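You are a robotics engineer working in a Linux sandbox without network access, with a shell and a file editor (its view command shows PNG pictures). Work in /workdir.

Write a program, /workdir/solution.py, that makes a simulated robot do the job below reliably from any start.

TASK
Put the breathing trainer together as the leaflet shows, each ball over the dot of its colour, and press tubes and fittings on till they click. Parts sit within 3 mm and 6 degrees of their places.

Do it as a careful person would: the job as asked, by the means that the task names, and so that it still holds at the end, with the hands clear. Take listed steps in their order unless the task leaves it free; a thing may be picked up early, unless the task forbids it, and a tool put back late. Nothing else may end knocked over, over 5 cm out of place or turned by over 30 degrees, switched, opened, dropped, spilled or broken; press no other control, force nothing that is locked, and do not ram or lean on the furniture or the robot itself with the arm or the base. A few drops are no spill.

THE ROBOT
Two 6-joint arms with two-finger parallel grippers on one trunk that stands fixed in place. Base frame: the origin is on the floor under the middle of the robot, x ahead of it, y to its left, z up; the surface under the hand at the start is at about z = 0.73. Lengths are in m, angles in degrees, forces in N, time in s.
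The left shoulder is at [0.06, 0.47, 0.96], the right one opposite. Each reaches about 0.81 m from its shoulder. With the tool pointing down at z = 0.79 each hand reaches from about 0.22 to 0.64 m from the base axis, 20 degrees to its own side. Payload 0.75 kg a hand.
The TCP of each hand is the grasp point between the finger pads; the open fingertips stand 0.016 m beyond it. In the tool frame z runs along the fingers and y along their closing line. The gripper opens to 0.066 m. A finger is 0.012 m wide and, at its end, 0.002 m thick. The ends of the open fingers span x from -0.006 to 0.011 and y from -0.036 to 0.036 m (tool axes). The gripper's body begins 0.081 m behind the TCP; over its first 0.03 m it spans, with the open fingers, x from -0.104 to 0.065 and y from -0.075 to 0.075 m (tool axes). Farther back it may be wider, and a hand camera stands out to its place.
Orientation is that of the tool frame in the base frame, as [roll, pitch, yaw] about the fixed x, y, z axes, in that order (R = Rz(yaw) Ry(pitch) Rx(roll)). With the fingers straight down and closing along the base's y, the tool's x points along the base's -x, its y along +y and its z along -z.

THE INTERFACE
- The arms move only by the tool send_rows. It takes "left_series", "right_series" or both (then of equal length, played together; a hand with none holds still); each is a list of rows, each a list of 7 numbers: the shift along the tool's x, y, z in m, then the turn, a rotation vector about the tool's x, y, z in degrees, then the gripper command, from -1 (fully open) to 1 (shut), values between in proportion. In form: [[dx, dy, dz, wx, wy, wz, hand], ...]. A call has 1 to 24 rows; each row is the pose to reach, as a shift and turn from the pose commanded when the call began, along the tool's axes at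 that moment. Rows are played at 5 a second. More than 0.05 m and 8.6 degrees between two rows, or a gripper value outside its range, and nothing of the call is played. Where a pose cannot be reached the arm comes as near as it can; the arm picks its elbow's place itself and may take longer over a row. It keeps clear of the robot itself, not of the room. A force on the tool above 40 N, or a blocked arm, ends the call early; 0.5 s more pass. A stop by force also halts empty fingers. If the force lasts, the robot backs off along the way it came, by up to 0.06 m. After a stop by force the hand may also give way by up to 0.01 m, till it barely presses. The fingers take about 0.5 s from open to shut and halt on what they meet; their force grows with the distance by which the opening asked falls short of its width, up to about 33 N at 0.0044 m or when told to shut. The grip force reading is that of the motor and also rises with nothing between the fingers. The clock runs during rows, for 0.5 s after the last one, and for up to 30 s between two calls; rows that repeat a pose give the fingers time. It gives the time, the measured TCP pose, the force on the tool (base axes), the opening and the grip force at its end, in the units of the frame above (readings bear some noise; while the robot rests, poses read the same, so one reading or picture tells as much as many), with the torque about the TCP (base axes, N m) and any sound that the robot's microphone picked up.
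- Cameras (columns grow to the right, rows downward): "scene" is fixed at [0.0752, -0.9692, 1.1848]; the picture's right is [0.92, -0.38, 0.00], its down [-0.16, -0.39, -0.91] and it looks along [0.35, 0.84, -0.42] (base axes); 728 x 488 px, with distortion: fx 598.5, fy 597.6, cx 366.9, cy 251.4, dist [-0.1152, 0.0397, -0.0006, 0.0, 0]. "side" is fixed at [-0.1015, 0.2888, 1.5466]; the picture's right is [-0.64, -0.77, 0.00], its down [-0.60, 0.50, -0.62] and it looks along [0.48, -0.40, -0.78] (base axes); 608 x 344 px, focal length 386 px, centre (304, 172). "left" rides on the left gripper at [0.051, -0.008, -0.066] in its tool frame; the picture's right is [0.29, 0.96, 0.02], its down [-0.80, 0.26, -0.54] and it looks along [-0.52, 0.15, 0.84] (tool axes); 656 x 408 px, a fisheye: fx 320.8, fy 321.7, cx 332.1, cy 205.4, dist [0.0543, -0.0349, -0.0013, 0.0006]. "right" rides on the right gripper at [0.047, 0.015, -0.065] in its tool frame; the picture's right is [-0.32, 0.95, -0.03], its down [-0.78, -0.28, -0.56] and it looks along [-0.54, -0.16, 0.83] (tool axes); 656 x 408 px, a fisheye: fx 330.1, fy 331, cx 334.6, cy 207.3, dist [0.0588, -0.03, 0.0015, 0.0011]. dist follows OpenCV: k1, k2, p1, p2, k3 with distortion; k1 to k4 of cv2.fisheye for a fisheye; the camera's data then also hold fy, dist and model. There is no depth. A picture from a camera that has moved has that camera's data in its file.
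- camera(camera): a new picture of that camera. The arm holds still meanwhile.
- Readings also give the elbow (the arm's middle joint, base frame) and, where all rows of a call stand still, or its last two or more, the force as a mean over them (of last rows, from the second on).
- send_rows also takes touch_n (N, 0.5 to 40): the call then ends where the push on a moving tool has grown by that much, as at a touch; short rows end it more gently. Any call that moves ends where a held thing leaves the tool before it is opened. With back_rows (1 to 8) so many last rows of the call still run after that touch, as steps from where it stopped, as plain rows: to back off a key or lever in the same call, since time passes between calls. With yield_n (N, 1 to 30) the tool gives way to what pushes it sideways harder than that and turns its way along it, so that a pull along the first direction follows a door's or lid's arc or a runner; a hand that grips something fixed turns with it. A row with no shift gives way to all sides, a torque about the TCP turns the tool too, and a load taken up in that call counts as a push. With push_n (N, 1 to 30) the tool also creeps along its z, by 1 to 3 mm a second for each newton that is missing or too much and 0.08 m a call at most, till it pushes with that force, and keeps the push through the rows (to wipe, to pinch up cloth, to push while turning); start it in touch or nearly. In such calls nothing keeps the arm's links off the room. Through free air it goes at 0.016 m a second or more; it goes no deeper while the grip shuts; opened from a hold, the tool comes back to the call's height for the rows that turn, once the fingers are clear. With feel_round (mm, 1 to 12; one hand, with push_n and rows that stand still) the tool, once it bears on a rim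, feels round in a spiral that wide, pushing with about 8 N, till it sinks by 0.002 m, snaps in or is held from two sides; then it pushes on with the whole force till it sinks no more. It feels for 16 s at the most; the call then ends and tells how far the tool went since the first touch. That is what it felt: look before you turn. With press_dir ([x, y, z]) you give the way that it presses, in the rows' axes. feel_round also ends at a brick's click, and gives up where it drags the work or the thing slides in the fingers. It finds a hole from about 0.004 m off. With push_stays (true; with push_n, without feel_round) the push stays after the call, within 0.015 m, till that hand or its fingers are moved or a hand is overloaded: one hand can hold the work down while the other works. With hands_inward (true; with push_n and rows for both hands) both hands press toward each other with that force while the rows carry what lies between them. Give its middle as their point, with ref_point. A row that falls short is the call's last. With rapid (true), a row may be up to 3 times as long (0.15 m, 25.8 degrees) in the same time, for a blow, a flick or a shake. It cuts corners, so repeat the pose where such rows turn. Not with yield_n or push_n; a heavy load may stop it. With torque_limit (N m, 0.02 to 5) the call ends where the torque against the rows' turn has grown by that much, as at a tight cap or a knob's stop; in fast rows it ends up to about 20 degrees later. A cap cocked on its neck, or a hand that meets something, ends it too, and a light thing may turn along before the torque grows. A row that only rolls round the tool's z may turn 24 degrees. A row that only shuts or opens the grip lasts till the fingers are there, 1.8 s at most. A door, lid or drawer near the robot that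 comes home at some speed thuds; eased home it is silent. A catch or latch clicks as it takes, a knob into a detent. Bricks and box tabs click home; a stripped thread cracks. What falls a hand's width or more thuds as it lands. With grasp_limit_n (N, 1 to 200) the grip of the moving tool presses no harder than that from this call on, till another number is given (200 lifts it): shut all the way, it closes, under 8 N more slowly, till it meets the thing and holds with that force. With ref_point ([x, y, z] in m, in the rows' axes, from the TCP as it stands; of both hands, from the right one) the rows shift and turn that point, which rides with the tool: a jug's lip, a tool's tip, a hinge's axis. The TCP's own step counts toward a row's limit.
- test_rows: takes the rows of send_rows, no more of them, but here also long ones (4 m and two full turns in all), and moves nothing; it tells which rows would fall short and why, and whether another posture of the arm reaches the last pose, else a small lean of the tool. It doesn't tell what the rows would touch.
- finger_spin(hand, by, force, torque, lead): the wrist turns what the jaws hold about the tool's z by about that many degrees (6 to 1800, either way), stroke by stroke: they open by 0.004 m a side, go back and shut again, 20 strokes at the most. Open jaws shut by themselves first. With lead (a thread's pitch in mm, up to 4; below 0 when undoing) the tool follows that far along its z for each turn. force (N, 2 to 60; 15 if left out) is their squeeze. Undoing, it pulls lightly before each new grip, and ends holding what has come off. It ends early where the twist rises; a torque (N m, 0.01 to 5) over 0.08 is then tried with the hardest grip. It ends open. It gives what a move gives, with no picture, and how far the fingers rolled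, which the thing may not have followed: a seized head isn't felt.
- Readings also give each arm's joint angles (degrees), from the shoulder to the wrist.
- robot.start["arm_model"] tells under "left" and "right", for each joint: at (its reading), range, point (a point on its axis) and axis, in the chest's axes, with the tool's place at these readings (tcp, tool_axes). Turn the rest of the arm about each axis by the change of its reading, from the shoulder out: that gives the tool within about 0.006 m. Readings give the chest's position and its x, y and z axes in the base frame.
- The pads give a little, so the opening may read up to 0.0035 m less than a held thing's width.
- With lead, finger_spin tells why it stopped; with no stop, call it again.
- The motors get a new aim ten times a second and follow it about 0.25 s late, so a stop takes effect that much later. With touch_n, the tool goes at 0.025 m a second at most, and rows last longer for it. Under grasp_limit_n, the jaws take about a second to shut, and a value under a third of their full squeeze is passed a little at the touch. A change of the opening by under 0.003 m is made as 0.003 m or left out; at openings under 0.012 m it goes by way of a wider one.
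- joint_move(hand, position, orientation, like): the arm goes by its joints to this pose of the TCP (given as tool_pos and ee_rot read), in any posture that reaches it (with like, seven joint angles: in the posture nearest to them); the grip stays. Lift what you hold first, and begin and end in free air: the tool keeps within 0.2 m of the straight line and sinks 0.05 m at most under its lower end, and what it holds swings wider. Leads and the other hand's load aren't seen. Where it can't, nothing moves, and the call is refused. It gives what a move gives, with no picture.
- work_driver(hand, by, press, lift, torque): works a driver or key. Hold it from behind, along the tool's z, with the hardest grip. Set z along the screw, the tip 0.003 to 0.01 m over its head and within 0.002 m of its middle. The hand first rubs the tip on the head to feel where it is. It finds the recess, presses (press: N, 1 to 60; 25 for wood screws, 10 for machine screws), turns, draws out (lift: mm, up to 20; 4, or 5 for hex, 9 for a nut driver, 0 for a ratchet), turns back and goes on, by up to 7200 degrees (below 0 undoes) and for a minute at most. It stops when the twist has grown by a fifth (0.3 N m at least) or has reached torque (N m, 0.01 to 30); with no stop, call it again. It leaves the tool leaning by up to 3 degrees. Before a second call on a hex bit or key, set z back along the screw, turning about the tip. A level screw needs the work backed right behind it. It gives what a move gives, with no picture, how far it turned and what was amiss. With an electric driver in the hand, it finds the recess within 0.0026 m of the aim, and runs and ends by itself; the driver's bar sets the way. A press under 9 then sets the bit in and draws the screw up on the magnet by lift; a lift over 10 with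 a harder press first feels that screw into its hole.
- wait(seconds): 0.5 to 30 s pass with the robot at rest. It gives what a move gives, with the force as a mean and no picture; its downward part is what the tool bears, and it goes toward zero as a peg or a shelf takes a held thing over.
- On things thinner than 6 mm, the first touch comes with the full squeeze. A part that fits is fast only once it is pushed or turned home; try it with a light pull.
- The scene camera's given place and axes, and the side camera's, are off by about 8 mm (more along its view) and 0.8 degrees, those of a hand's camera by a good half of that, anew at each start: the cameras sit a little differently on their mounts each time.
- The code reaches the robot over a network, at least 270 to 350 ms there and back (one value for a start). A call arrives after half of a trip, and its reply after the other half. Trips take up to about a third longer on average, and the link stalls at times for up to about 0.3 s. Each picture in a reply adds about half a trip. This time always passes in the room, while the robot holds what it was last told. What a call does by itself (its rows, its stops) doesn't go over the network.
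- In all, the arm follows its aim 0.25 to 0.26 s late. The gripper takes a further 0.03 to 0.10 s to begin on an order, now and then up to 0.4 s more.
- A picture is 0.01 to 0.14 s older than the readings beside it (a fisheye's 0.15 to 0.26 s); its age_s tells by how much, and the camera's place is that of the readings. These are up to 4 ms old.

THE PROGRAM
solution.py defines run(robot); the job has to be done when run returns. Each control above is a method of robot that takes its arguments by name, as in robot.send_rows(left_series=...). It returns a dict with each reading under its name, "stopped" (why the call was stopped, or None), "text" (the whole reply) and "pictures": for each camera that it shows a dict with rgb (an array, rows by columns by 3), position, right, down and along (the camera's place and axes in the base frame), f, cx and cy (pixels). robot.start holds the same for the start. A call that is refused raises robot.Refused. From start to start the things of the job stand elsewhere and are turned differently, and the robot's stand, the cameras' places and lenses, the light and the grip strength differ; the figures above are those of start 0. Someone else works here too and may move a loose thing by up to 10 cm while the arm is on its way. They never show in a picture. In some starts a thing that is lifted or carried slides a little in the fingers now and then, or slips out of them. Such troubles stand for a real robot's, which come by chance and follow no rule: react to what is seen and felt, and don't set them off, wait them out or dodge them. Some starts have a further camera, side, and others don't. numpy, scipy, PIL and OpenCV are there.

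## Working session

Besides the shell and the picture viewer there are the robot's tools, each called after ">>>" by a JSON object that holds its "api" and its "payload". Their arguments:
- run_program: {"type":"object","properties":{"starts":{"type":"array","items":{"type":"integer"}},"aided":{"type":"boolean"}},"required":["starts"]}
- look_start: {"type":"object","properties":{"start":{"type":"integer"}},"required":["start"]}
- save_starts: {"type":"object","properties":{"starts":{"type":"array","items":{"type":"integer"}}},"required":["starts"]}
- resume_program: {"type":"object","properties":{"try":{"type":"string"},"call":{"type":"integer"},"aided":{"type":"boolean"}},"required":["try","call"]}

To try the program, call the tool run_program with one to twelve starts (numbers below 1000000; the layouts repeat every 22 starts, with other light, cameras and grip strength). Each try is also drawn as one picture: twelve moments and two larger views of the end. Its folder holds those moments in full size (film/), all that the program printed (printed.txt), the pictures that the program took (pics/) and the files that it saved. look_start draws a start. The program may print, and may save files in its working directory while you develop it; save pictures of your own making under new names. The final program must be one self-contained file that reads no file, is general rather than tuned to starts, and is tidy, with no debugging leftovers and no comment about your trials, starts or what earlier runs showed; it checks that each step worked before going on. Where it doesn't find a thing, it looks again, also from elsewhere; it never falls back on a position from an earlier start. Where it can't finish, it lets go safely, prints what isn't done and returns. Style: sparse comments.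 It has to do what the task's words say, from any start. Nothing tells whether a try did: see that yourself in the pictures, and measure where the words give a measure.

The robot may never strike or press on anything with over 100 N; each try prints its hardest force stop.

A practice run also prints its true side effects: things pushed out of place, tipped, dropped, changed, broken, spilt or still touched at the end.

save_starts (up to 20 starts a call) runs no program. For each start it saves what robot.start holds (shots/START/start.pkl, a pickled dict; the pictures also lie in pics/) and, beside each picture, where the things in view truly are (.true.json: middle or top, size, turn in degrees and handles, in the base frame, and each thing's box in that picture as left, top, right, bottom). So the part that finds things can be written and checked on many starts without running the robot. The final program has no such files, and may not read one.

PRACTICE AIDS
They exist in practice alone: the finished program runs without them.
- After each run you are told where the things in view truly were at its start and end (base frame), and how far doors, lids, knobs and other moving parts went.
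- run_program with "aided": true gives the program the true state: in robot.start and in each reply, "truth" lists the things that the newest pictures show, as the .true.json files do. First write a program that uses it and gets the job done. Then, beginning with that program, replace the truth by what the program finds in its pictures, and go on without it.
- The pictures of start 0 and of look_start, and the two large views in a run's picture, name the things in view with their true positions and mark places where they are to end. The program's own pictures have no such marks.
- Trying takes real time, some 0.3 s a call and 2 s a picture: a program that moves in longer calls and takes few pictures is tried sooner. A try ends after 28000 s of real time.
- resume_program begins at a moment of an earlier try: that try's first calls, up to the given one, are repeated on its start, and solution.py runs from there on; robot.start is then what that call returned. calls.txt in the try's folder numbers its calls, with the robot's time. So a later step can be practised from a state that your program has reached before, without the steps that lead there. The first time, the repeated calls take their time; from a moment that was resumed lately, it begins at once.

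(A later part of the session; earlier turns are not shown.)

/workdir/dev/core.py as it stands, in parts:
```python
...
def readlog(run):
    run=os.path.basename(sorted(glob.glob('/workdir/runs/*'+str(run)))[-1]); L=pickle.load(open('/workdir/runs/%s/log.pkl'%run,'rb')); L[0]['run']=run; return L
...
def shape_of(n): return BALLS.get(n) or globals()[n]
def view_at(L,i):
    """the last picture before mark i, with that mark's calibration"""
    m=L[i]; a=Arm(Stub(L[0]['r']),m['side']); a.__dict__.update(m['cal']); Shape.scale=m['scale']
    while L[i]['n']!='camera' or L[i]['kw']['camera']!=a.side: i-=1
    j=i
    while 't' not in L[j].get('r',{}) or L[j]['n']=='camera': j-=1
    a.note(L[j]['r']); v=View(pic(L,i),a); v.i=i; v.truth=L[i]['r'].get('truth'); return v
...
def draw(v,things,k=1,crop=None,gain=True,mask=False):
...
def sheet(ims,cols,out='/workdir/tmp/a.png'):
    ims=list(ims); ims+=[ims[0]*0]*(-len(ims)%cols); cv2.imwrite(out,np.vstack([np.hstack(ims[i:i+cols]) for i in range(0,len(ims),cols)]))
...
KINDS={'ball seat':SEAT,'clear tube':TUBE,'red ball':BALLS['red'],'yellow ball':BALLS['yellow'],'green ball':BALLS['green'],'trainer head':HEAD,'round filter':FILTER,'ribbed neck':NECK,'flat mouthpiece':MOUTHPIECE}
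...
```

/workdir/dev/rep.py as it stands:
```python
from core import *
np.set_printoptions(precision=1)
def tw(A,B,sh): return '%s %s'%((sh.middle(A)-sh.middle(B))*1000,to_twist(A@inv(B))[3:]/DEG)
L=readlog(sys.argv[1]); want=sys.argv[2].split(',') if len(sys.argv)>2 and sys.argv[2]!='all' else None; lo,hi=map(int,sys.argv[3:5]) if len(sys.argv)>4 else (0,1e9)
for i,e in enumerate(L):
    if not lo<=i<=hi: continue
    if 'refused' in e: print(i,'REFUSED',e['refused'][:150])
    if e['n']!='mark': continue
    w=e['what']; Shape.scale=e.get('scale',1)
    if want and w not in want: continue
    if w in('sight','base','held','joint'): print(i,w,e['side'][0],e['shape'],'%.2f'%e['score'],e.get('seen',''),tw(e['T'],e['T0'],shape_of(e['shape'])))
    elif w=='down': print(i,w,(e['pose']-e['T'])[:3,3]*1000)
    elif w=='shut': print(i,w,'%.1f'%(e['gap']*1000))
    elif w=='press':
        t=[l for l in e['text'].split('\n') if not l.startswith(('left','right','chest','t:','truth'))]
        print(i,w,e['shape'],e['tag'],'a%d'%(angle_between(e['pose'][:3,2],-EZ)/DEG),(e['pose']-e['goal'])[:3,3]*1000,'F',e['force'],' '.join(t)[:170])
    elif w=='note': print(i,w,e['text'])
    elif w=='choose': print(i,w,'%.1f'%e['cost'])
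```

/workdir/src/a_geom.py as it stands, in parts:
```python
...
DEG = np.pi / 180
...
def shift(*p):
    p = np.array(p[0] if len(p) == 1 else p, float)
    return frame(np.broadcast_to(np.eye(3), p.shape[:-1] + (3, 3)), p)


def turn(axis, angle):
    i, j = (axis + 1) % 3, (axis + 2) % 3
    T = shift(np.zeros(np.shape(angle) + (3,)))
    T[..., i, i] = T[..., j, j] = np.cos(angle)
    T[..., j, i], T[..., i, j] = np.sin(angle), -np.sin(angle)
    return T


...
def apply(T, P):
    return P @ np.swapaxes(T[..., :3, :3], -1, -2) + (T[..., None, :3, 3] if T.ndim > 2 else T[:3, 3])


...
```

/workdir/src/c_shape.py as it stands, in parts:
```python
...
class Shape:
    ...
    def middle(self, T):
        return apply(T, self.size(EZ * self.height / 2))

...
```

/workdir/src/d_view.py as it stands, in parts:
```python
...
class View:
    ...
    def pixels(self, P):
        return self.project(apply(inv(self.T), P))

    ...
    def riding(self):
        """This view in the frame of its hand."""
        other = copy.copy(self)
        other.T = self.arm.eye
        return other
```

```bash
cd /workdir/dev; python rep.py 012_start115 press,note,shut,down
```

```text
68 down [-0.4  0.  -1.2]
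70 shut 20.8
99 down [ 0.4 -0.5  0.5]
101 shut 24.8
124 press SEAT above a18 [-1.3  0.5 10.8] F [-3.5  5.7  0.5] 
126 press SEAT touch a18 [ 0.4 -0.6  5.4] F [-0.5  1.  -0.4] stopped in row 6 (left hand): the force on the tool changed by as much as was asked; the commanded pose now lies on the row's line, as far along as the tool got
128 press SEAT push10 a19 [ 0.4 -4.3  4.6] F [-4.4  7.  12.2] 
130 press SEAT push20 a19 [-0.  -6.1 -0.7] F [-6.2 13.1 21.7] 
132 press SEAT push28 a20 [ 1.2 -8.9 -4.2] F [-10.2  19.5  29.4] 
134 press SEAT feel a19 [-1.6 -7.8 -6.1] F [-4.5 12.4 12.2] the left tool went since the first touch: [-0.0025, 0.0006, -0.0018]
136 press SEAT ease a19 [-1.6 -7.8 -6.1] F [-2.9  7.8 10.7] 
145 press SEAT seen a19 [-1.  -4.7 -6.2] F [-2.5  7.2 11. ] 
167 down [-0.4  0.7  0.2]
169 shut 25.1
190 press SEAT above a20 [ 0.3 -0.2 13.7] F [ 1.2 -1.5  1.1] 
192 press SEAT touch a20 [-0.7  0.1 -1.7] F [0.1 1.3 2.6] 
194 press SEAT push10 a20 [ 0.6 -0.7 -2.3] F [-3.2  5.6 12.4] 
196 press SEAT push20 a21 [ 1.9 -3.  -4. ] F [-7.  12.1 19.8] 
198 press SEAT push28 a22 [ 4.  -6.5 -9.6] F [-10.1  18.7  29.7] 
200 press SEAT feel a22 [-3.3  1.3 -9.9] F [ 6.3 -2.9  7. ] the left tool went since the first touch: [-0.0068, 0.0072, -0.0005]
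202 press SEAT ease a22 [-3.4  1.3 -9.9] F [ 6.2 -3.7  6.2] 
211 press SEAT seen a22 [ 1.5 -3.  -9.3] F [ 4.9 -4.4  7.5] 
233 down [-0.4 -0.9  0.6]
235 shut 24.8
245 note the base is no longer there
271 press SEAT above a9 [-0.2 -0.4 12.4] F [ 0.1 -0.6  1.5] 
273 press SEAT touch a9 [ 0.9 -1.   6.3] F [ 1.3 -0.2  0. ] stopped in row 7 (left hand): the force on the tool changed by as much as was asked; the commanded pose now lies on the row's line, as far along as the tool got
275 press SEAT push10 a10 [ 1.  -5.3  1.1] F [-2.4  2.5 11.6] 
277 press SEAT push20 a11 [ 1.5 -6.7  0.6] F [-7.   8.6 19.3] 
279 press SEAT push28 a12 [  1.9 -10.4  -6. ] F [-9.2 15.5 28.8] 
281 press SEAT feel a10 [  1.1 -10.1  -5.6] F [-2.7  4.3  5.2] the left tool went since the first touch: [-0.0004, -0.0006, 0.0005]
283 press SEAT ease a10 [  1.2 -10.2  -5.6] F [-1.1  3.2  3.6] 
292 press SEAT seen a10 [ 0.4 -9.4 -5.5] F [-1.1  3.6  4.5] 
314 down [-1.   0.6 -0.5]
316 shut 31.7
340 press TUBE above a61 [-2.1  1.5 20.2] F [ 0.7 -1.7  0.3] 
342 press TUBE touch a62 [-0.7  0.2  8.2] F [1.  1.3 2.6] stopped in row 7 (left hand): the force on the tool changed by as much as was asked; the commanded pose now lies on the row's line, as far along as the tool got
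344 press TUBE push10 a63 [ 0.2 -1.2  8.4] F [-3.7  7.2 10.4] 
346 press TUBE push20 a63 [-0.9 -3.2 -2.2] F [-7.6 15.7 20.9] heard: snap
348 press TUBE push28 a65 [ 0.3 -7.7 -2.6] F [-8.2 16.  27.1] 
350 press TUBE ease a65 [ 0.3 -7.8 -2.6] F [-7.8 13.3 25.3] 
359 press TUBE seen a65 [ 2.8 -6.6 -2. ] F [-7.3 14.  25.1] 
382 down [-0.6 -0.6 -0. ]
384 shut 31.7
408 press TUBE above a70 [ 0.6  0.1 24.5] F [-0.6  2.1  1.6] 
410 press TUBE touch a71 [-0.4 -0.6  0.6] F [ 2.5 -1.   2. ] stopped in row 13 (left hand): the force on the tool changed by as much as was asked; the commanded pose now lies on the row's line, as far along as the tool got
412 press TUBE push10 a72 [-0.3 -1.8  0.4] F [-7.3  8.1 11.8] 
414 press TUBE push20 a73 [-2.2 -6.5 -0. ] F [-7.1 10.1 20.6] 
416 press TUBE push28 a74 [ -2.3 -11.9  -1.7] F [-8.6 10.4 29.1] 
418 press TUBE ease a74 [ -2.4 -12.   -1.8] F [-8.7  8.9 27.5] 
427 press TUBE seen a74 [ -3.1 -11.8  -0.7] F [-9.   8.8 26.1] 
451 down [-1.   0.5 -0.3]
453 shut 31.7
475 press TUBE above a70 [ 0.   0.3 25.1] F [-0.2  0.   1.8] 
477 press TUBE touch a70 [ 0.5 -0.7  1.5] F [0.  0.4 2.7] stopped in row 13 (left hand): the force on the tool changed by as much as was asked; the commanded pose now lies on the row's line, as far along as the tool got
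479 press TUBE push10 a71 [ 1.  -2.4  1.3] F [-6.5  7.8 11.4] 
481 press TUBE push20 a72 [ 0.4 -7.1  0.8] F [-8.   9.7 20.9] 
483 press TUBE push28 a73 [  1.  -10.4  -5.5] F [-9.9 11.2 26.8] 
485 press TUBE feel a71 [ -1.3 -11.3  -8.3] F [ 6.8 -5.6  4.7] the left tool went since the first touch: [-0.0022, -0.0011, -0.0023]
487 press TUBE ease a71 [ -1.4 -10.8  -8.3] F [ 8.1 -5.9  5.2] 
496 press TUBE seen a71 [-5.9 -7.3 -8.8] F [ 6.8 -5.8  4.3] 
520 down [ 0.1 -0.3  1. ]
522 shut 21.8
544 press red above a20 [ 0.6 -0.   2.8] F [ 1.1 -0.8  2. ] 
546 press red low a20 [-0.3  0.1 -0.9] F [-0.9  2.2  1.1] 
568 down [-0.2 -0.3  0.4]
570 shut 21.8
592 press yellow above a15 [-0.  -0.3  3. ] F [-0.3 -1.7  1.1] 
594 press yellow low a15 [-0.4  0.2 -0.9] F [ 0.9 -1.8  1.4] 
616 down [0.1 0.6 0.1]
618 shut 21.8
641 press green above a14 [-0.7  0.2  1.1] F [ 3.4 -3.9 -1.6] 
643 press green low a15 [-0.5 -0.9  1.6] F [-0.6  1.7 -0.6] stopped in row 3 (left hand): the force on the tool changed by as much as was asked; the commanded pose now lies on the row's line, as far along as the tool got
667 down [-0.7 -0.1  0.2]
669 shut 39.9
691 press HEAD above a0 [-0.1  0.2 10.7] F [ 0.  -0.9  1.3] 
693 press HEAD touch a0 [-1.3  2.   2.1] F [-2.5 -2.6  4.5] stopped in row 6 (right hand): the force on the tool changed by as much as was asked; the commanded pose now lies on the row's line, as far along as the tool got
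695 press HEAD push10 a0 [-0.7  2.7  2.1] F [-1.8 -4.1 11.8] 
697 press HEAD push20 a1 [-0.2  3.3  1.7] F [-3.8 -7.5 21. ] 
699 press HEAD push28 a1 [0.6 4.3 1.1] F [ -7.1 -11.7  27.9] 
701 press HEAD ease a1 [0.8 4.6 1.1] F [ -5.9 -10.9  26. ] 
710 press HEAD seen a1 [-1.   1.3  0.9] F [-4.9 -9.9 25.8] 
733 down [ 0.  -0.6  0.2]
735 shut 41.3
757 press FILTER above a7 [ 0.2  0.6 13.5] F [ 2.7  4.2 -2.6] 
759 press FILTER touch a7 [-0.5  1.3  0.7] F [ 0.5 -2.   5.2] stopped in row 8 (right hand): the force on the tool changed by as much as was asked; the commanded pose now lies on the row's line, as far along as the tool got
761 press FILTER push10 a7 [-0.4  1.4  0.6] F [-3.7 -4.1 11. ] 
763 press FILTER push20 a8 [ 0.2  1.2 -1.5] F [-3.7 -7.7 18.4] heard: snap
765 press FILTER push28 a8 [ 0.5  1.5 -1.7] F [ -6.6 -10.9  25.4] 
767 press FILTER ease a8 [ 0.6  1.5 -1.6] F [-6.8 -8.  23.2] 
776 press FILTER seen a8 [-0.   0.3 -0.5] F [-5.  -7.3 19.6] 
798 down [-0.7  0.5 -0.1]
800 shut 20.5
802 REFUSED it found no way there; nothing moved
803 REFUSED it found no way there; nothing moved
825 press NECK above a81 [-0.5 -0.3 15.9] F [-1.4 -0.7  2.5] 
827 press NECK touch a82 [ 0.7  0.8 14.1] F [-0.9  0.1  2.1] stopped in row 5 (right hand): the force on the tool changed by as much as was asked; the commanded pose now lies on the row's line, as far along as the tool got
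829 press NECK push10 a82 [ 0.8  1.3 13.9] F [-2.8 -1.7 10.6] 
831 press NECK push20 a83 [ 0.7  4.8 12.6] F [-4.5  0.8 21.6] 
833 press NECK push28 a84 [-1.4  7.3  3. ] F [-8.2 -4.5 30.5] 
835 press NECK ease a84 [-1.4  7.3  2.9] F [-7.  -3.1 29.2] 
844 press NECK seen a84 [-1.5  8.6  2.5] F [-6.5 -2.8 28.9] 
855 note no plan
872 note no plan
```

View /workdir/runs/012_start115/film.png

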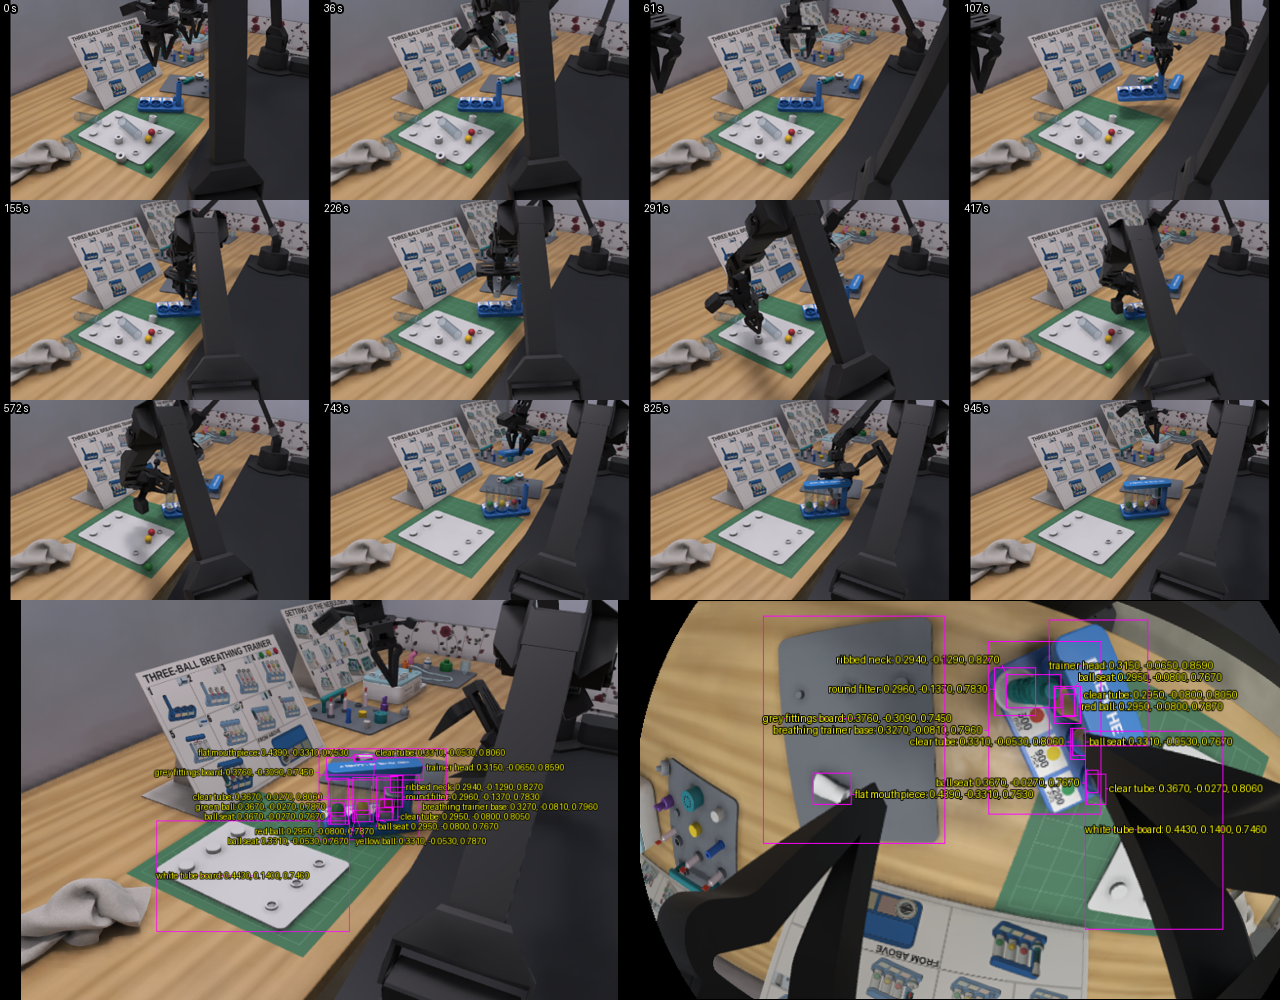

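```bash
cd /workdir/dev; cat > snd.py <<'E'
from core import *
for run in sys.argv[1:]:
    L=readlog(run); print(run)
    last=None
    for i,e in enumerate(L):
        if e['n']=='mark': last=(e['what'],e.get('shape'),e.get('tag'))
        t=e.get('r',{}).get('text','')
        for l in t.split('\n'):
            if 'heard' in l: print(' ',i,last,e['n'],l[-60:])
E
python snd.py 012_start115 012_start118 012_start129; python - <<'E'
import os; os.chdir('/workdir/dev')
from core import *
L=readlog('012_start115')
print(L[346]['r']['text'][:1500]); print([k for k in L[346]['r']])
E
cat ../runs/012_start115/printed.txt | tail -40; ls ../runs/012_start115
```

```text
012_start115
  345 ('press', 'TUBE', 'push10') send_rows heard: snap
  762 ('press', 'FILTER', 'push10') send_rows heard: snap
012_start118
012_start129
['TUBE', 'SEAT', 'yellow', 'TUBE', 'red', 'TUBE', 'green', 'SEAT', 'SEAT', 'HEAD', 'NECK', 'MOUTHPIECE', 'FILTER'] 3
SEAT the base is no longer there
MOUTHPIECE no plan
MOUTHPIECE no plan
calls.txt
film
film.png
log.pkl
mine
pics
printed.txt
solution.pyTraceback (most recent call last):
  File "<stdin>", line 4, in <module>
KeyError: 'r'
```

```bash
cd /workdir/dev; python rep.py 012_start115 sight,base,held,joint | head -150
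```

```text
60 sight r BASE 0.76  [-0.4 -0.   0.9] [0. 0. 0.]
65 sight r BASE 0.76  [-0.9 -0.5  0.2] [ 0.2 -0.  -0.1]
76 held r BASE 0.65 142 [ 0.5  0.2 -0.5] [ 0.  -0.1 -0.2]
83 base r BASE 0.78 263 [ 1.7 -0.1 -0.1] [-0.   0.2  0.2]
91 sight l SEAT 0.62  [-0.   0.3  0.9] [-1.3  1.   3.8]
96 sight l SEAT 0.53  [ 0.2 -0.3  0.3] [ 0.1  0.  -0.1]
106 held l SEAT 0.36 41 [ 0.2 -0.2  0.2] [ 0.1 -0.4 -0. ]
109 base l BASE 0.83 169 [0.3 0.1 0.7] [ 0.1 -0.1 -0.2]
110 base r BASE 0.75 326 [-1.1 -0.3 -1.3] [-0.   0.1 -0.4]
111 joint l SEAT 0.52 77 [-0.2 -0.4 -0.7] [ 0.5  0.9 -0. ]
115 held l SEAT 0.48 41 [ 0.3 -0.  -0.6] [ 0.1 -1.1 -0. ]
118 base l BASE 0.73 152 [-0.1 -0.1  0. ] [ 0.1 -0.   0.2]
119 base r BASE 0.77 312 [-1.1 -0.4 -2. ] [-0.1  0.1 -0.3]
120 joint l SEAT 0.56 75 [ 0.1 -0.6 -0.8] [ 0.5  0.2 -0. ]
139 held l SEAT 0.19 41 [0.5 0.1 0.4] [ 0.   0.7 -0. ]
142 base l BASE 0.67 136 [-0.7 -3.6  0. ] [ 0.1  0.1 -1. ]
143 base r BASE 0.77 279 [-2.  -4.3 -2. ] [-0.1  0.1 -1.5]
144 joint l SEAT 0.26 75 [ 0.4  0.5 -0.4] [-0.  -0.2  0. ]
159 sight l SEAT 0.57  [-0.2  1.   0.9] [ 4.  -0.4  0.4]
164 sight l SEAT 0.57  [-0.2  0.9  0.7] [ 1.5 -0.2  0.1]
174 held l SEAT 0.44 42 [ 0.1 -0.1  0.4] [ 0.1  0.5 -0. ]
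177 base l BASE 0.73 174 [-0.6  0.4 -0.3] [-0.  -0.2 -0. ]
178 base r BASE 0.76 311 [-2.  -0.3 -2. ] [-0.1  0.1 -0.4]
179 joint l SEAT 0.53 83 [ 0.5 -0.5 -0.7] [-0.4  0.4  0. ]
183 held l SEAT 0.53 42 [ 0.4 -0.1 -0.6] [-0.1  0.2  0. ]
186 base l BASE 0.62 87 [ 0.1 -0.2  0.5] [ 0.  -0.  -0.2]
187 base r BASE 0.79 298 [-1.3 -0.7 -1.7] [-0.1  0.2 -0.4]
188 joint l SEAT 0.57 83 [ 0.3 -0.3 -0.5] [ 0.2 -0.3 -0. ]
205 held l SEAT 0.15 42 [0.9 0.1 0. ] [-0.1 -3.2  0. ]
208 base l BASE 0.58 91 [-3.9  4.  -0.5] [-0.  -0.   2.2]
209 base r BASE 0.78 286 [-5.2  3.5 -2. ] [-0.1  0.3  1.6]
210 joint l SEAT 0.27 77 [-1.2  0.5  1. ] [-0.1 -0.5  0. ]
225 sight l SEAT 0.46  [-0.3  0.5  0.3] [ 0.7 -0.2  0.1]
230 sight l SEAT 0.49  [ 0.4 -0.2  0.7] [-0.7  0.4  6. ]
240 held l SEAT 0.49 39 [ 0.1 -0.  -0.6] [0.1 0.6 0. ]
243 base l BASE 0.10 251 [0.4 2.6 0.1] [-0.2 -0.  -2.7]
244 base r BASE 0.12 304 [-5.5  5.1  1.6] [-0.   0.   1.5]
250 base l BASE 0.72 222 [-23.9   3.7  -0.3] [-0.4  0.2  2.4]
255 held l SEAT 0.51 39 [ 0.1 -0.  -0.2] [0.1 0.1 0. ]
258 base l BASE 0.80 191 [-0.4  0.7  0. ] [-0.1 -0.1  0. ]
259 base r BASE 0.79 297 [-0.9 -0.7 -1.4] [-0.1  0.2 -0.3]
260 joint l SEAT 0.58 79 [-0.2  0.2 -1. ] [-0.1 -0.4  0. ]
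264 held l SEAT 0.51 39 [ 0.2 -0.1 -0.4] [ 0.1 -0.1  0. ]
267 base l BASE 0.80 161 [-0.1  0.2  0.2] [-0.1 -0.1  0. ]
268 base r BASE 0.81 284 [-0.5 -1.3 -1.4] [-0.1  0.2 -0.3]
269 joint l SEAT 0.56 79 [-0.   0.1 -0.3] [-0.1 -0.1  0. ]
286 held l SEAT 0.15 38 [-0.5  0.  -0.1] [-0. -3. -0.]
289 base l BASE 0.73 140 [ 3.2 -2.9 -0.1] [-0.  -0.   2.6]
290 base r BASE 0.81 270 [ 2.6 -4.8 -1.8] [-0.1  0.2  2.2]
291 joint l SEAT 0.15 78 [ 0.5  0.6 -0.9] [-0.1  0.2 -0. ]
306 sight l TUBE 0.63  [-1.4  0.6  1.5] [-0.   1.   0.1]
311 sight l TUBE 0.59  [-1.  -0.3  0.1] [-0.   0.1  0. ]
322 held l TUBE 0.40 124 [ 0.1 -0.1  0.1] [-0.2 -0.2 -0.4]
325 base l BASE 0.61 91 [ 0.6 -0.7  0.8] [0.1 0.1 0.5]
326 base r BASE 0.80 284 [-0.9 -2.3 -1.6] [-0.1  0.2 -0.3]
327 joint l TUBE 0.42 241 [-1.7 -0.5 -2.1] [ 0.5 -0.3  0. ]
331 held l TUBE 0.33 131 [-0.2  0.  -0.5] [-0.  -0.9 -0. ]
334 base l BASE 0.67 93 [0.6 0.2 0.3] [ 0.   0.2 -0.2]
335 base r BASE 0.80 285 [-1.5 -1.7 -2.3] [-0.1  0.2 -0.8]
336 joint l TUBE 0.38 255 [ 0.1  0.  -0.1] [ 0.2 -0.1  0. ]
353 held l TUBE 0.27 144 [ 1.6  0.7 -0.2] [-0.9  0.9 -1.7]
356 base l BASE 0.25 97 [ 2.  -5.6 -1.1] [-0.2 -0.1  0. ]
357 base r BASE 0.81 279 [ 0.9 -7.5 -2.9] [-0.1  0.2  0.2]
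358 joint l TUBE 0.30 123 [2.4 1.7 0.5] [ 0.8 -0.  -0. ]
374 sight l TUBE 0.61  [-0.4  1.2  1.9] [ 0.2  0.3 -0.1]
379 sight l TUBE 0.52  [-0.4  0.1 -0.2] [-0.  -0.1  0. ]
390 held l TUBE 0.34 126 [-0.1  0.1  0.1] [-0.3 -0.5 -0.7]
393 base l BASE 0.63 105 [ 3.3 -5.3  0.4] [-0.   0.1  0.6]
394 base r BASE 0.80 279 [ 0.7 -7.4 -2.7] [-0.1  0.1  0.2]
395 joint l TUBE 0.39 240 [-0.1  0.2 -0.1] [0.2 0.1 0. ]
399 held l TUBE 0.34 129 [0.1 0.2 0.4] [-0.1  0.4 -0.3]
402 base l BASE 0.64 110 [-0.3 -0.   0.1] [-0.   0.1  0. ]
403 base r BASE 0.80 279 [-2.5 -2.3 -2.9] [-0.1  0.2 -0.3]
404 joint l TUBE 0.36 246 [-0.3  0.  -0.2] [ 0.2  0.2 -0. ]
421 held l TUBE 0.26 146 [0.9 0.  0.8] [-0.  -0.2 -0.1]
424 base l BASE 0.57 118 [ 0.6 -0.3 -1.1] [-0.   0.1  0. ]
425 base r BASE 0.81 277 [-1.5 -3.  -3.1] [-0.1  0.1 -0.4]
426 joint l TUBE 0.22 259 [-0.6 -1.   0.3] [ 0.3 -0.3  0. ]
443 sight l TUBE 0.56  [0.2 0.1 1.2] [0.1 0.2 0.2]
448 sight l TUBE 0.46  [-0.8  0.3  0.8] [0.1 0.2 0. ]
459 held l TUBE 0.40 137 [ 1.2 -0.2  0.4] [-0.1  0.2 -0.3]
462 base l BASE 0.64 163 [-1.5 -1.6 -0.1] [ 0. -0. -0.]
463 base r BASE 0.81 276 [-2.3 -2.5 -1.9] [-0.   0.1 -0.4]
464 joint l TUBE 0.36 242 [-0.5 -0.6 -0.5] [-0.   0.3  0. ]
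468 held l TUBE 0.33 139 [-0.   0.1  0.1] [-0.1 -0.2 -0.1]
471 base l BASE 0.57 184 [-0.3 -0.1 -0.4] [ 0.1 -0.1  0.1]
472 base r BASE 0.82 279 [-0.8 -0.9 -1.7] [-0.   0.1 -0.4]
473 joint l TUBE 0.36 251 [-0.5 -0.4 -0.5] [-0.   0.1  0. ]
490 held l TUBE 0.27 143 [ 1.4  0.4 -0.6] [-0.3  0.8 -0.7]
493 base l BASE 0.54 203 [ 2.6 -2.   0.1] [ 0.1 -0.2 -2.3]
494 base r BASE 0.80 277 [ 2.4 -2.9 -1.5] [-0.1  0.1 -2.6]
495 joint l TUBE 0.27 264 [-1.1  0.   0.1] [-0.4  1.3 -0.1]
512 sight l red 0.46  [ 0.2  1.7 -1.1] [ 0.  0. -6.]
517 sight l red 0.51  [ 0.4  1.2 -0.5] [0. 0. 6.]
528 held l red 0.24 15 [-0.2  0.1 -1.3] [-0. -0. -0.]
531 base l BASE 0.69 219 [1.1 0.8 0. ] [0.2 0.  0.4]
532 base r BASE 0.78 279 [-0.5 -0.1 -1.7] [-0.1  0.2  0. ]
533 joint l red 0.31 24 [-0.1  1.3  1.9] [-0.  0.  0.]
537 held l red 0.34 15 [ 0.  -0.  -0.2] [0. 0. 0.]
540 base l BASE 0.71 221 [-0.4  0.1  0. ] [-0.1 -0.1 -0.1]
541 base r BASE 0.78 280 [-1.9 -1.  -1.8] [-0.1  0.2 -0.3]
542 joint l red 0.44 32 [-0.6  0.9  1. ] [ 0. -0.  0.]
560 sight l yellow 0.54  [ 0.7  0.3 -1.2] [0. 0. 6.]
565 sight l yellow 0.63  [ 1.   0.2 -0.6] [-0. -0.  6.]
576 held l yellow 0.37 15 [ 0.7  0.2 -0.8] [ 0. -0.  0.]
579 base l BASE 0.77 255 [-0.4 -0.5 -0.2] [-0.1  0.   0.2]
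580 base r BASE 0.80 280 [-1.5 -1.1 -1.9] [-0.2  0.2 -0.1]
581 joint l yellow 0.55 31 [ 0.  -0.1  1.8] [-0. -0.  0.]
585 held l yellow 0.50 15 [-0.  -0.  -0.1] [ 0. -0. -0.]
588 base l BASE 0.76 255 [ 0.1  0.4 -0.2] [-0.   0.1  0. ]
589 base r BASE 0.80 279 [-1.1 -0.7 -1.6] [-0.1  0.2 -0.3]
590 joint l yellow 0.60 31 [-0.1 -0.  -0.1] [-0.  0.  0.]
608 sight l green 0.42  [-0.1  0.8 -0.2] [ 0.  0. -6.]
613 sight l green 0.35  [ 0.6 -0.2 -1.4] [0. 0. 6.]
623 held l green 0.32 14 [-0.6  0.  -0.4] [ 0. -0.  0.]
626 base l BASE 0.72 232 [ 0.9 -0.2 -0.4] [ 0.1  0.1 -0.2]
627 base r BASE 0.81 279 [-1.1 -1.1 -1.4] [-0.1  0.2 -0.2]
628 joint l green 0.45 26 [0. 0. 0.] [ 0. -0. -0.]
632 held l green 0.35 14 [-0.1 -0.   0.1] [-0. -0.  0.]
635 base l BASE 0.69 225 [ 0.2  0.  -0.3] [-0.   0.1 -0.1]
636 base r BASE 0.81 279 [-2.  -0.8 -1. ] [-0.1  0.1  0. ]
637 joint l green 0.46 23 [-0.  0.  0.] [-0.  0. -0.]
659 sight r HEAD 0.73  [-0.7 -1.1  1.2] [ 0.1  1.3 -0.1]
664 sight r HEAD 0.73  [-0.4  0.   0.3] [-0.   0.3  0.1]
675 held r HEAD 0.67 49 [-0.1  0.  -0.8] [ 0.1 -0.   0.1]
678 base r BASE 0.82 71 [-0.9 -0.3 -0.2] [ 0.  -0.   0.3]
679 base l BASE 0.72 171 [ 0.7 -0.4  0.1] [ 0.3 -0.3  0.2]
680 joint r HEAD 0.55 131 [1.5 0.9 0.3] [-0.7 -0.4  0. ]
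684 held r HEAD 0.66 47 [-0.4  0.   0. ] [-0.1  0.  -0. ]
687 base r BASE 0.83 79 [-0.2 -0.4  0.4] [-0.  0. -0.]
688 base l BASE 0.71 167 [ 1.6 -0.2  0.3] [ 0.3 -0.3 -0. ]
689 joint r HEAD 0.49 143 [-0.2  0.1 -0.3] [0.2 0.3 0.1]
704 held r HEAD 0.63 47 [-0.8  0.1 -0.5] [ 0.1 -1.   0.1]
707 base r BASE 0.79 92 [1.1 2.9 0.6] [ 0.  -0.  -0.2]
708 base l BASE 0.72 132 [2.9 3.6 1. ] [ 0.1 -0.1 -0.4]
709 joint r HEAD 0.57 140 [-0.3 -0.  -0.1] [1.  0.7 0. ]
725 sight r FILTER 0.59  [-1.2 -0.2  2. ] [ 3.6  0.8 -5.8]
730 sight r FILTER 0.48  [-0.3 -0.3  0.3] [-0.7  0.5 -5.9]
740 held r FILTER 0.31 56 [ 0.2 -0.  -0.4] [ 0.1 -1.8 -0. ]
743 base r BASE 0.75 203 [-0.4 -0.6  1.9] [-0.  -0.   0.3]
744 base l BASE 0.70 135 [ 1.9  0.4 -0.2] [ 0.3 -0.1  0. ]
745 joint r FILTER 0.24 116 [ 0.   0.5 -0.4] [ 0.5  0.2 -0. ]
749 held r FILTER 0.30 56 [ 0.  -0.1 -0.1] [ 0.1 -0.2 -0. ]
752 base r BASE 0.69 218 [-0.   0.1  0.4] [-0.  0. -0.]
753 base l BASE 0.66 111 [ 1.9  1.3 -1.5] [ 0.2  0.  -0.2]
754 joint r FILTER 0.17 119 [-0.   1.3 -1.2] [0.8 0.9 0. ]
770 held r FILTER 0.35 55 [ 0.1  0.1 -0.5] [ 0.2 -2.6 -0. ]
773 base r BASE 0.69 200 [ 0.3  1.4 -0.6] [-0.  -0.2  0.2]
774 base l BASE 0.65 99 [ 2.9  2.9 -1.5] [ 0.2  0.1 -0.1]
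775 joint r FILTER 0.24 115 [-0.  -0.1  0.1] [ 0.2 -0.4 -0. ]
```

```bash
cd /workdir/dev; cat > tr.py <<'E'
from core import *
L=readlog(sys.argv[1]); lo,hi=map(int,sys.argv[2:4]); names=sys.argv[4].split(',') if len(sys.argv)>4 else None
np.set_printoptions(precision=1)
B=None; prev=None
for i,e in enumerate(L):
    tr=e.get('r',{}).get('truth')
    if not tr or e['n']!='camera': continue
    for t in tr:
        if t['name'].endswith('trainer base'): B=shift(t['centre'])@turn(2,t['yaw']*DEG); B[2,3]-=t['size'][2]/2
    if not lo<=i<=hi: continue
    s=[]
    for t in tr:
        if t['name'] in KINDS and (not names or any(n in t['name'] for n in names)):
            p=apply(inv(B),np.array(t['centre']))*1000
            if norm(p[:2])<100: s.append('%s%s'%(t['name'].split()[-1],p)+(' t%s'%t['tilt'] if 'tilt' in t else ''))
    s=' '.join(s)
    if s!=prev: print(i,B[:3,3]*1000,s)
    prev=s
E
python - <<'E'
import os; os.chdir('/workdir/dev')
from core import *
L=readlog('012_start115')
print(L[345]['r']['text'][:900]); print([k for k in L[345]['r']])
for t in L[-3]['r'].get('truth') or L[-2]['r']['truth']: print(t)
E
python tr.py 012_start115 100 510 seat,tube
```

```text
t: 413.6
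left_tool_pos: [0.3056, -0.0696, 0.8539]
left_ee_rot: [-175.3, -67.4, -131.1]
left_ft_force: [-7.6, 15.7, 20.9]
left_mean force: [-5.74, 11.5, 15.88]
left_wrist_torque: [0.19, 0.09, -0.05]
left_finger_gap: 0.0317
left_gripper_force: 33.1
left_joint angles: [47.8, 52.9, 0.0, 70.0, 76.5, 68.5, 60.0]
left_elbow: [0.245, 0.2659, 1.0931]
right_tool_pos: [0.3789, -0.2331, 0.902]
right_ee_rot: [115.9, -49.6, 179.7]
right_ft_force: [-0.2, -0.3, -0.3]
right_mean force: [0.17, -0.02, -0.02]
right_wrist_torque: [-0.02, -0.03, -0.03]
right_finger_gap: 0.066
right_gripper_force: 0.1
right_joint angles: [8.4, 29.5, 0.0, 111.5, 70.8, 84.4, 0.8]
right_elbow: [0.2579, -0.441, 1.192]
left joints allow a turn about the tool's z of: [230.0, -110.0]
chest position: [-0.0004, 0.0001, 0.96]
chest axes: [[1.0, 0.0, 0.0003], [0.0, 1.0, -0.0004], [-0.0003, 0.0004, 1.0]]
heard: snap
['stopped', 'text', 't', 'left_tool_pos', 'left_ee_rot', 'left_ft_force', 'left_mean force', 'left_wrist_torque', 'left_finger_gap', 'left_gripper_force', 'left_joint angles', 'left_elbow', 'right_tool_pos', 'right_ee_rot', 'right_ft_force', 'right_mean force', 'right_wrist_torque', 'right_finger_gap', 'right_gripper_force', 'right_joint angles', 'right_elbow', "left joints allow a turn about the tool's z of", 'chest position', 'chest axes', 'heard', 'truth', 'pictures']
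{'name': 'breathing trainer base', 'centre': [0.327, -0.081, 0.796], 'size': [0.175, 0.095, 0.115], 'yaw': 36.0, 'tilt': 0, 'foot_top_z': [0.739, 0.854]}
{'name': 'ball seat', 'centre': [0.295, -0.08, 0.767], 'size': [0.026, 0.026, 0.021], 'yaw': -6.0, 'tilt': 0, 'foot_top_z': [0.756, 0.778]}
{'name': 'red ball', 'centre': [0.295, -0.08, 0.787], 'size': [0.023, 0.023, 0.023], 'yaw': 127.0, 'tilt': 51, 'foot_top_z': [0.77, 0.805]}
{'name': 'ball seat', 'centre': [0.367, -0.027, 0.767], 'size': [0.026, 0.026, 0.021], 'yaw': 79.0, 'tilt': 0, 'foot_top_z': [0.756, 0.778]}
{'name': 'yellow ball', 'centre': [0.331, -0.053, 0.787], 'size': [0.023, 0.023, 0.023], 'yaw': -50.0, 'tilt': 138, 'foot_top_z': [0.768, 0.807]}
{'name': 'ball seat', 'centre': [0.331, -0.053, 0.767], 'size': [0.026, 0.026, 0.021], 'yaw': 120.0, 'tilt': 0, 'foot_top_z': [0.756, 0.778]}
{'name': 'green ball', 'centre': [0.367, -0.027, 0.787], 'size': [0.023, 0.023, 0.023], 'yaw': -100.0, 'tilt': 104, 'foot_top_z': [0.769, 0.806]}
{'name': 'clear tube', 'centre': [0.331, -0.053, 0.806], 'size': [0.033, 0.033, 0.097], 'yaw': -73.0, 'tilt': 180, 'foot_top_z': [0.758, 0.855]}
{'name': 'clear tube', 'centre': [0.367, -0.027, 0.806], 'size': [0.033, 0.033, 0.097], 'yaw': 77.0, 'tilt': 180, 'foot_top_z': [0.758, 0.855]}
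{'name': 'clear tube', 'centre': [0.295, -0.08, 0.805], 'size': [0.033, 0.033, 0.097], 'yaw': 41.0, 'tilt': 180, 'foot_top_z': [0.757, 0.854]}
{'name': 'trainer head', 'centre': [0.315, -0.065, 0.859], 'size': [0.169, 0.041, 0.023], 'yaw': 36.0, 'tilt': 0, 'foot_top_z': [0.847, 0.871]}
{'name': 'round filter', 'centre': [0.296, -0.137, 0.783], 'size': [0.043, 0.043, 0.037], 'yaw': -12.0, 'tilt': 0, 'foot_top_z': [0.764, 0.801]}
{'name': 'ribbed neck', 'centre': [0.294, -0.129, 0.827], 'size': [0.022, 0.022, 0.067], 'yaw': -27.0, 'tilt': 16, 'foot_top_z': [0.791, 0.864]}
{'name': 'flat mouthpiece', 'centre': [0.439, -0.331, 0.753], 'size': [0.028, 0.02, 0.045], 'yaw': -12.0, 'tilt': 97, 'foot_top_z': [0.74, 0.767]}
{'name': 'grey fittings board', 'centre': [0.376, -0.309, 0.745], 'size': [0.195, 0.263, 0.013], 'yaw': -80.0, 'tilt': 0, 'foot_top_z': [0.739, 0.751]}
{'name': 'white tube board', 'centre': [0.443, 0.14, 0.746], 'size': [0.195, 0.263, 0.014], 'yaw': -97.0, 'tilt': 0, 'foot_top_z': [0.739, 0.752]}
105 [344.  -78.  738.5] seat[-25.9  19.1  82.5] t2
114 [344.  -78.  738.5] seat[-23.7  18.9  51.5] t1
138 [344.  -82.  738.5] seat[-26.2  18.6  30.5] t11
150 [343.  -82.  738.5] seat[-25.2  20.3  28.5] t0
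173 [343.  -82.  738.5] seat[-25.2  20.3  28.5] t0 seat[18.6 18.2 82.5] t1
182 [343.  -82.  738.5] seat[-25.2  20.3  28.5] t0 seat[21.3 18.9 53.5] t1
204 [339.  -78.  738.5] seat[-24.7  19.   28.5] t0 seat[19.9 20.6 28.5] t0
216 [316.  -74.  738.5] seat[-26.   18.7  28.5] t0 seat[19.2 19.6 28.5] t0
239 [316.  -74.  738.5] seat[-26.   18.7  28.5] t0 seat[82.1  0.1 84.5] t1 seat[19.2 19.6 28.5] t0
249 [316.  -74.  738.5] seat[-26.   18.7  28.5] t0 seat[ 24.1  -1.8 173.5] t12 seat[19.2 19.6 28.5] t0
254 [316.  -74.  738.5] seat[-26.   18.7  28.5] t0 seat[63.3 18.8 83.5] t0 seat[19.2 19.6 28.5] t0
263 [316.  -74.  738.5] seat[-26.   18.7  28.5] t0 seat[63.3 18.8 51.5] t0 seat[19.2 19.6 28.5] t0
285 [319.  -78.  738.5] seat[-25.   20.1  28.5] t0 seat[63.2 17.5 32.5] t19 seat[19.4 19.2 28.5] t0
297 [318.  -78.  738.5] seat[-24.2  19.5  28.5] t0 seat[64.4 19.1 28.5] t0 seat[19.4 19.2 28.5] t0
321 [318.  -78.  738.5] seat[-24.2  19.5  28.5] t0 seat[64.4 19.1 28.5] t0 seat[19.4 19.2 28.5] t0 tube[-25.8  20.7 131.5] t179
330 [318.  -78.  738.5] seat[-24.2  19.5  28.5] t0 seat[64.4 19.1 28.5] t0 seat[19.4 19.2 28.5] t0 tube[-24.8  18.7 103.5] t179
352 [321.  -83.  738.5] seat[-25.2  19.7  28.5] t0 seat[64.6 19.3 28.5] t0 seat[19.  19.4 28.5] t0 tube[-25.2  19.7  66.5] t180
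355 [321.  -84.  738.5] seat[-24.6  20.5  28.5] t0 seat[64.6 19.3 28.5] t0 seat[19.6 20.2 28.5] t0 tube[-25.2  19.7  66.5] t180
364 [321.  -84.  738.5] seat[-25.2  19.7  28.5] t0 seat[64.6 19.3 28.5] t0 seat[19.8 18.8 28.5] t0 tube[-25.2  19.7  66.5] t180
389 [321.  -84.  738.5] seat[-25.2  19.7  28.5] t0 seat[64.6 19.3 28.5] t0 seat[19.8 18.8 28.5] t0 tube[ 20.9  26.8 132.5] t179 tube[-25.2  19.7  66.5] t180
398 [321.  -84.  738.5] seat[-25.2  19.7  28.5] t0 seat[64.6 19.3 28.5] t0 seat[19.8 18.8 28.5] t0 tube[ 21.8  19.8 101.5] t179 tube[-25.2  19.7  66.5] t180
420 [322.  -84.  738.5] seat[-25.2  19.7  28.5] t0 seat[64.  18.5 28.5] t0 seat[19.  19.4 28.5] t1 tube[15.1 16.1 68.5] t172 tube[-25.2  19.7  66.5] t180
423 [322.  -84.  738.5] seat[-25.8  18.9  28.5] t0 seat[64.  18.5 28.5] t0 seat[19.  19.4 28.5] t1 tube[15.1 16.1 68.5] t172 tube[-25.2  19.7  66.5] t180
432 [322.  -84.  738.5] seat[-25.8  18.9  28.5] t0 seat[64.  18.5 28.5] t0 seat[19.6 20.2 28.5] t0 tube[19.  19.4 67.5] t180 tube[-25.2  19.7  66.5] t180
458 [322.  -84.  738.5] seat[-25.8  18.9  28.5] t0 seat[64.  18.5 28.5] t0 seat[19.6 20.2 28.5] t0 tube[19.  19.4 67.5] t180 tube[ 63.8  19.9 133.5] t179 tube[-25.2  19.7  66.5] t180
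467 [322.  -84.  738.5] seat[-25.8  18.9  28.5] t0 seat[64.  18.5 28.5] t0 seat[19.6 20.2 28.5] t0 tube[19.  19.4 67.5] t180 tube[ 64.6  19.3 100.5] t180 tube[-25.2  19.7  66.5] t180
489 [325.  -86.  738.5] seat[-26.2  18.4  28.5] t0 seat[62.6 19.7 28.5] t0 seat[18.8 19.8 28.5] t0 tube[18.8 19.8 67.5] t180 tube[59.  19.7 68.5] t174 tube[-25.6  19.2  66.5] t180
492 [325.  -86.  738.5] seat[-26.2  18.4  28.5] t0 seat[63.2 20.5 28.5] t0 seat[18.8 19.8 28.5] t0 tube[18.8 19.8 67.5] t180 tube[59.  19.7 68.5] t174 tube[-25.6  19.2  66.5] t180
501 [324.  -85.  738.5] seat[-25.1  18.2  28.5] t0 seat[64.3 18.8 28.5] t0 seat[19.1 19.5 28.5] t0 tube[19.9 18.9 67.5] t180 tube[64.3 18.8 67.5] t180 tube[-25.1  18.2  66.5] t180
```

```bash
cd /workdir/dev; head -5 ../runs/012_start115/calls.txt | cut -c1-200; wc -l ../runs/012_start115/calls.txt; grep -n -i refus ../runs/012_start115/calls.txt | cut -c1-200; python - <<'E'
import os; os.chdir('/workdir/dev')
from core import *
L=readlog('012_start115'); n=0
for i,e in enumerate(L[1:],1):
    if e['n']!='mark': n+=1
    elif e['what']=='press' and e['tag']=='above': print(i,n,e['shape'],L[i-1]['r']['t'])
for i in (409,411,413,415,417): print([ (t['centre'],t['tilt']) for t in L[i]['r']['truth'] if 'clear' in t['name']])
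E
grep -E "^ *(25[0-9]|26[0-5])\b" ../runs/012_start115/calls.txt | cut -c1-120; tail -3 ../runs/012_start115/calls.txt | cut -c1-120
```

```text
1 2.2 s joint_move
2 4.0 s joint_move
3 5.4 s wait
4 5.8 s camera
5 7.8 s joint_move
577 ../runs/012_start115/calls.txt
124 101 SEAT 163.4
190 140 SEAT 237.0
271 189 SEAT 325.5
340 231 TUBE 405.4
408 273 TUBE 469.2
475 314 TUBE 533.1
544 356 red 614.7
592 387 yellow 658.5
641 419 green 705.1
691 452 HEAD 757.1
757 492 FILTER 816.6
825 534 NECK 877.8
[([0.325, -0.056, 0.806], 179), ([0.436, 0.13, 0.761], 90), ([0.289, -0.084, 0.805], 180)]
[([0.325, -0.057, 0.806], 179), ([0.436, 0.13, 0.761], 90), ([0.289, -0.084, 0.805], 180)]
[([0.324, -0.059, 0.806], 176), ([0.436, 0.13, 0.761], 90), ([0.289, -0.084, 0.805], 180)]
[([0.324, -0.062, 0.807], 172), ([0.436, 0.13, 0.761], 90), ([0.29, -0.084, 0.805], 180)]
[([0.324, -0.062, 0.807], 172), ([0.436, 0.13, 0.761], 90), ([0.29, -0.084, 0.805], 180)]
250 437.5 s wait
251 437.9 s camera
252 439.8 s send_rows
253 441.8 s send_rows
254 443.1 s wait
255 443.6 s camera
256 445.4 s send_rows
257 447.3 s send_rows
258 448.9 s send_rows
259 451.2 s send_rows
260 453.2 s joint_move
261 455.1 s joint_move
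262 456.5 s wait
263 456.9 s camera
264 458.5 s wait
265 458.9 s camera
575 942.4 s joint_move
576 943.9 s wait
577 944.3 s camera
```

```bash
cd /workdir/dev; python rep.py 012_start115 sight,base,held,joint 776 900; cat > sh.py <<'E'
from core import *
L=readlog(sys.argv[1]); k=float(sys.argv[2]); crop=int(sys.argv[3]); plain='p' in sys.argv[4]; ims=[]
for a in sys.argv[5:]:
    i=int(a); m=L[i]; v=view_at(L,i); T=m['T']
    if m['what']=='held': v=v.riding()
    sh=shape_of(m['shape'])
    if plain:
        im=draw(v,[],k); c=(v.pixels(sh.middle(T))+.5)*k; im=cv2.getRectSubPix(im,(crop,crop),tuple(map(float,c)))
    else: im=draw(v,[(sh,T)],k,crop)
    ims.append(im)
sheet(ims,min(len(ims),1500//crop))
E
python sh.py 012_start115 3 480 p 725 730 790 795 808 817
```

```text
790 sight r NECK 0.62  [-1.2 -0.9 -0.2] [-1.   0.3  0.8]
795 sight r NECK 0.55  [-0.3  0.3  0.3] [ 0.2 -0.1  0.1]
802 REFUSED it found no way there; nothing moved
803 REFUSED it found no way there; nothing moved
809 held r NECK 0.37 45 [ 0.3 -0.1  0.1] [-0.1  0.6  0.6]
812 base r BASE 0.37 33 [-2.5  0.9  1.4] [ 0.1 -0.1  0.7]
813 base l BASE 0.68 104 [ 2.6  1.4 -1.4] [ 0.2  0.  -0.1]
814 joint r NECK 0.36 38 [ 0.   0.6 -1.4] [ 0.5 -0.5 -0. ]
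818 held r NECK 0.41 45 [-1.3 -0.  -0.5] [-0.1  0.1  0.3]
821 base r BASE 0.66 118 [-2.6  2.9  2. ] [0.1 0.1 0.3]
822 base l BASE 0.66 105 [ 2.6  1.5 -1.3] [ 0.2  0.1 -0.1]
823 joint r NECK 0.34 80 [-0.3 -0.7 -0. ] [-1.2  1.   0. ]
838 held r NECK 0.11 46 [2.  0.1 1. ] [-0.   0.1  0. ]
841 base r BASE 0.66 150 [ 0.5 -1.4  0.4] [ 0.2  0.  -0.4]
842 base l BASE 0.63 116 [ 4.7 -1.  -2.4] [ 0.2  0.1 -0.3]
843 joint r NECK 0.15 80 [-0.2  0.8 -0.1] [-0.1 -0.4 -0. ]Traceback (most recent call last):
  File "/workdir/dev/sh.py", line 4, in <module>
    i=int(a); m=L[i]; v=view_at(L,i); T=m['T']
                        ~~~~~~~^^^^^
  File "/workdir/dev/core.py", line 15, in view_at
    m=L[i]; a=Arm(Stub(L[0]['r']),m['side']); a.__dict__.update(m['cal']); Shape.scale=m['scale']
                                  ~^^^^^^^^
KeyError: 'side'
```

```bash
cd /workdir/dev; python sh.py 012_start115 3 480 p 725 730 790 795 809 818
```

```text
(no output)
```

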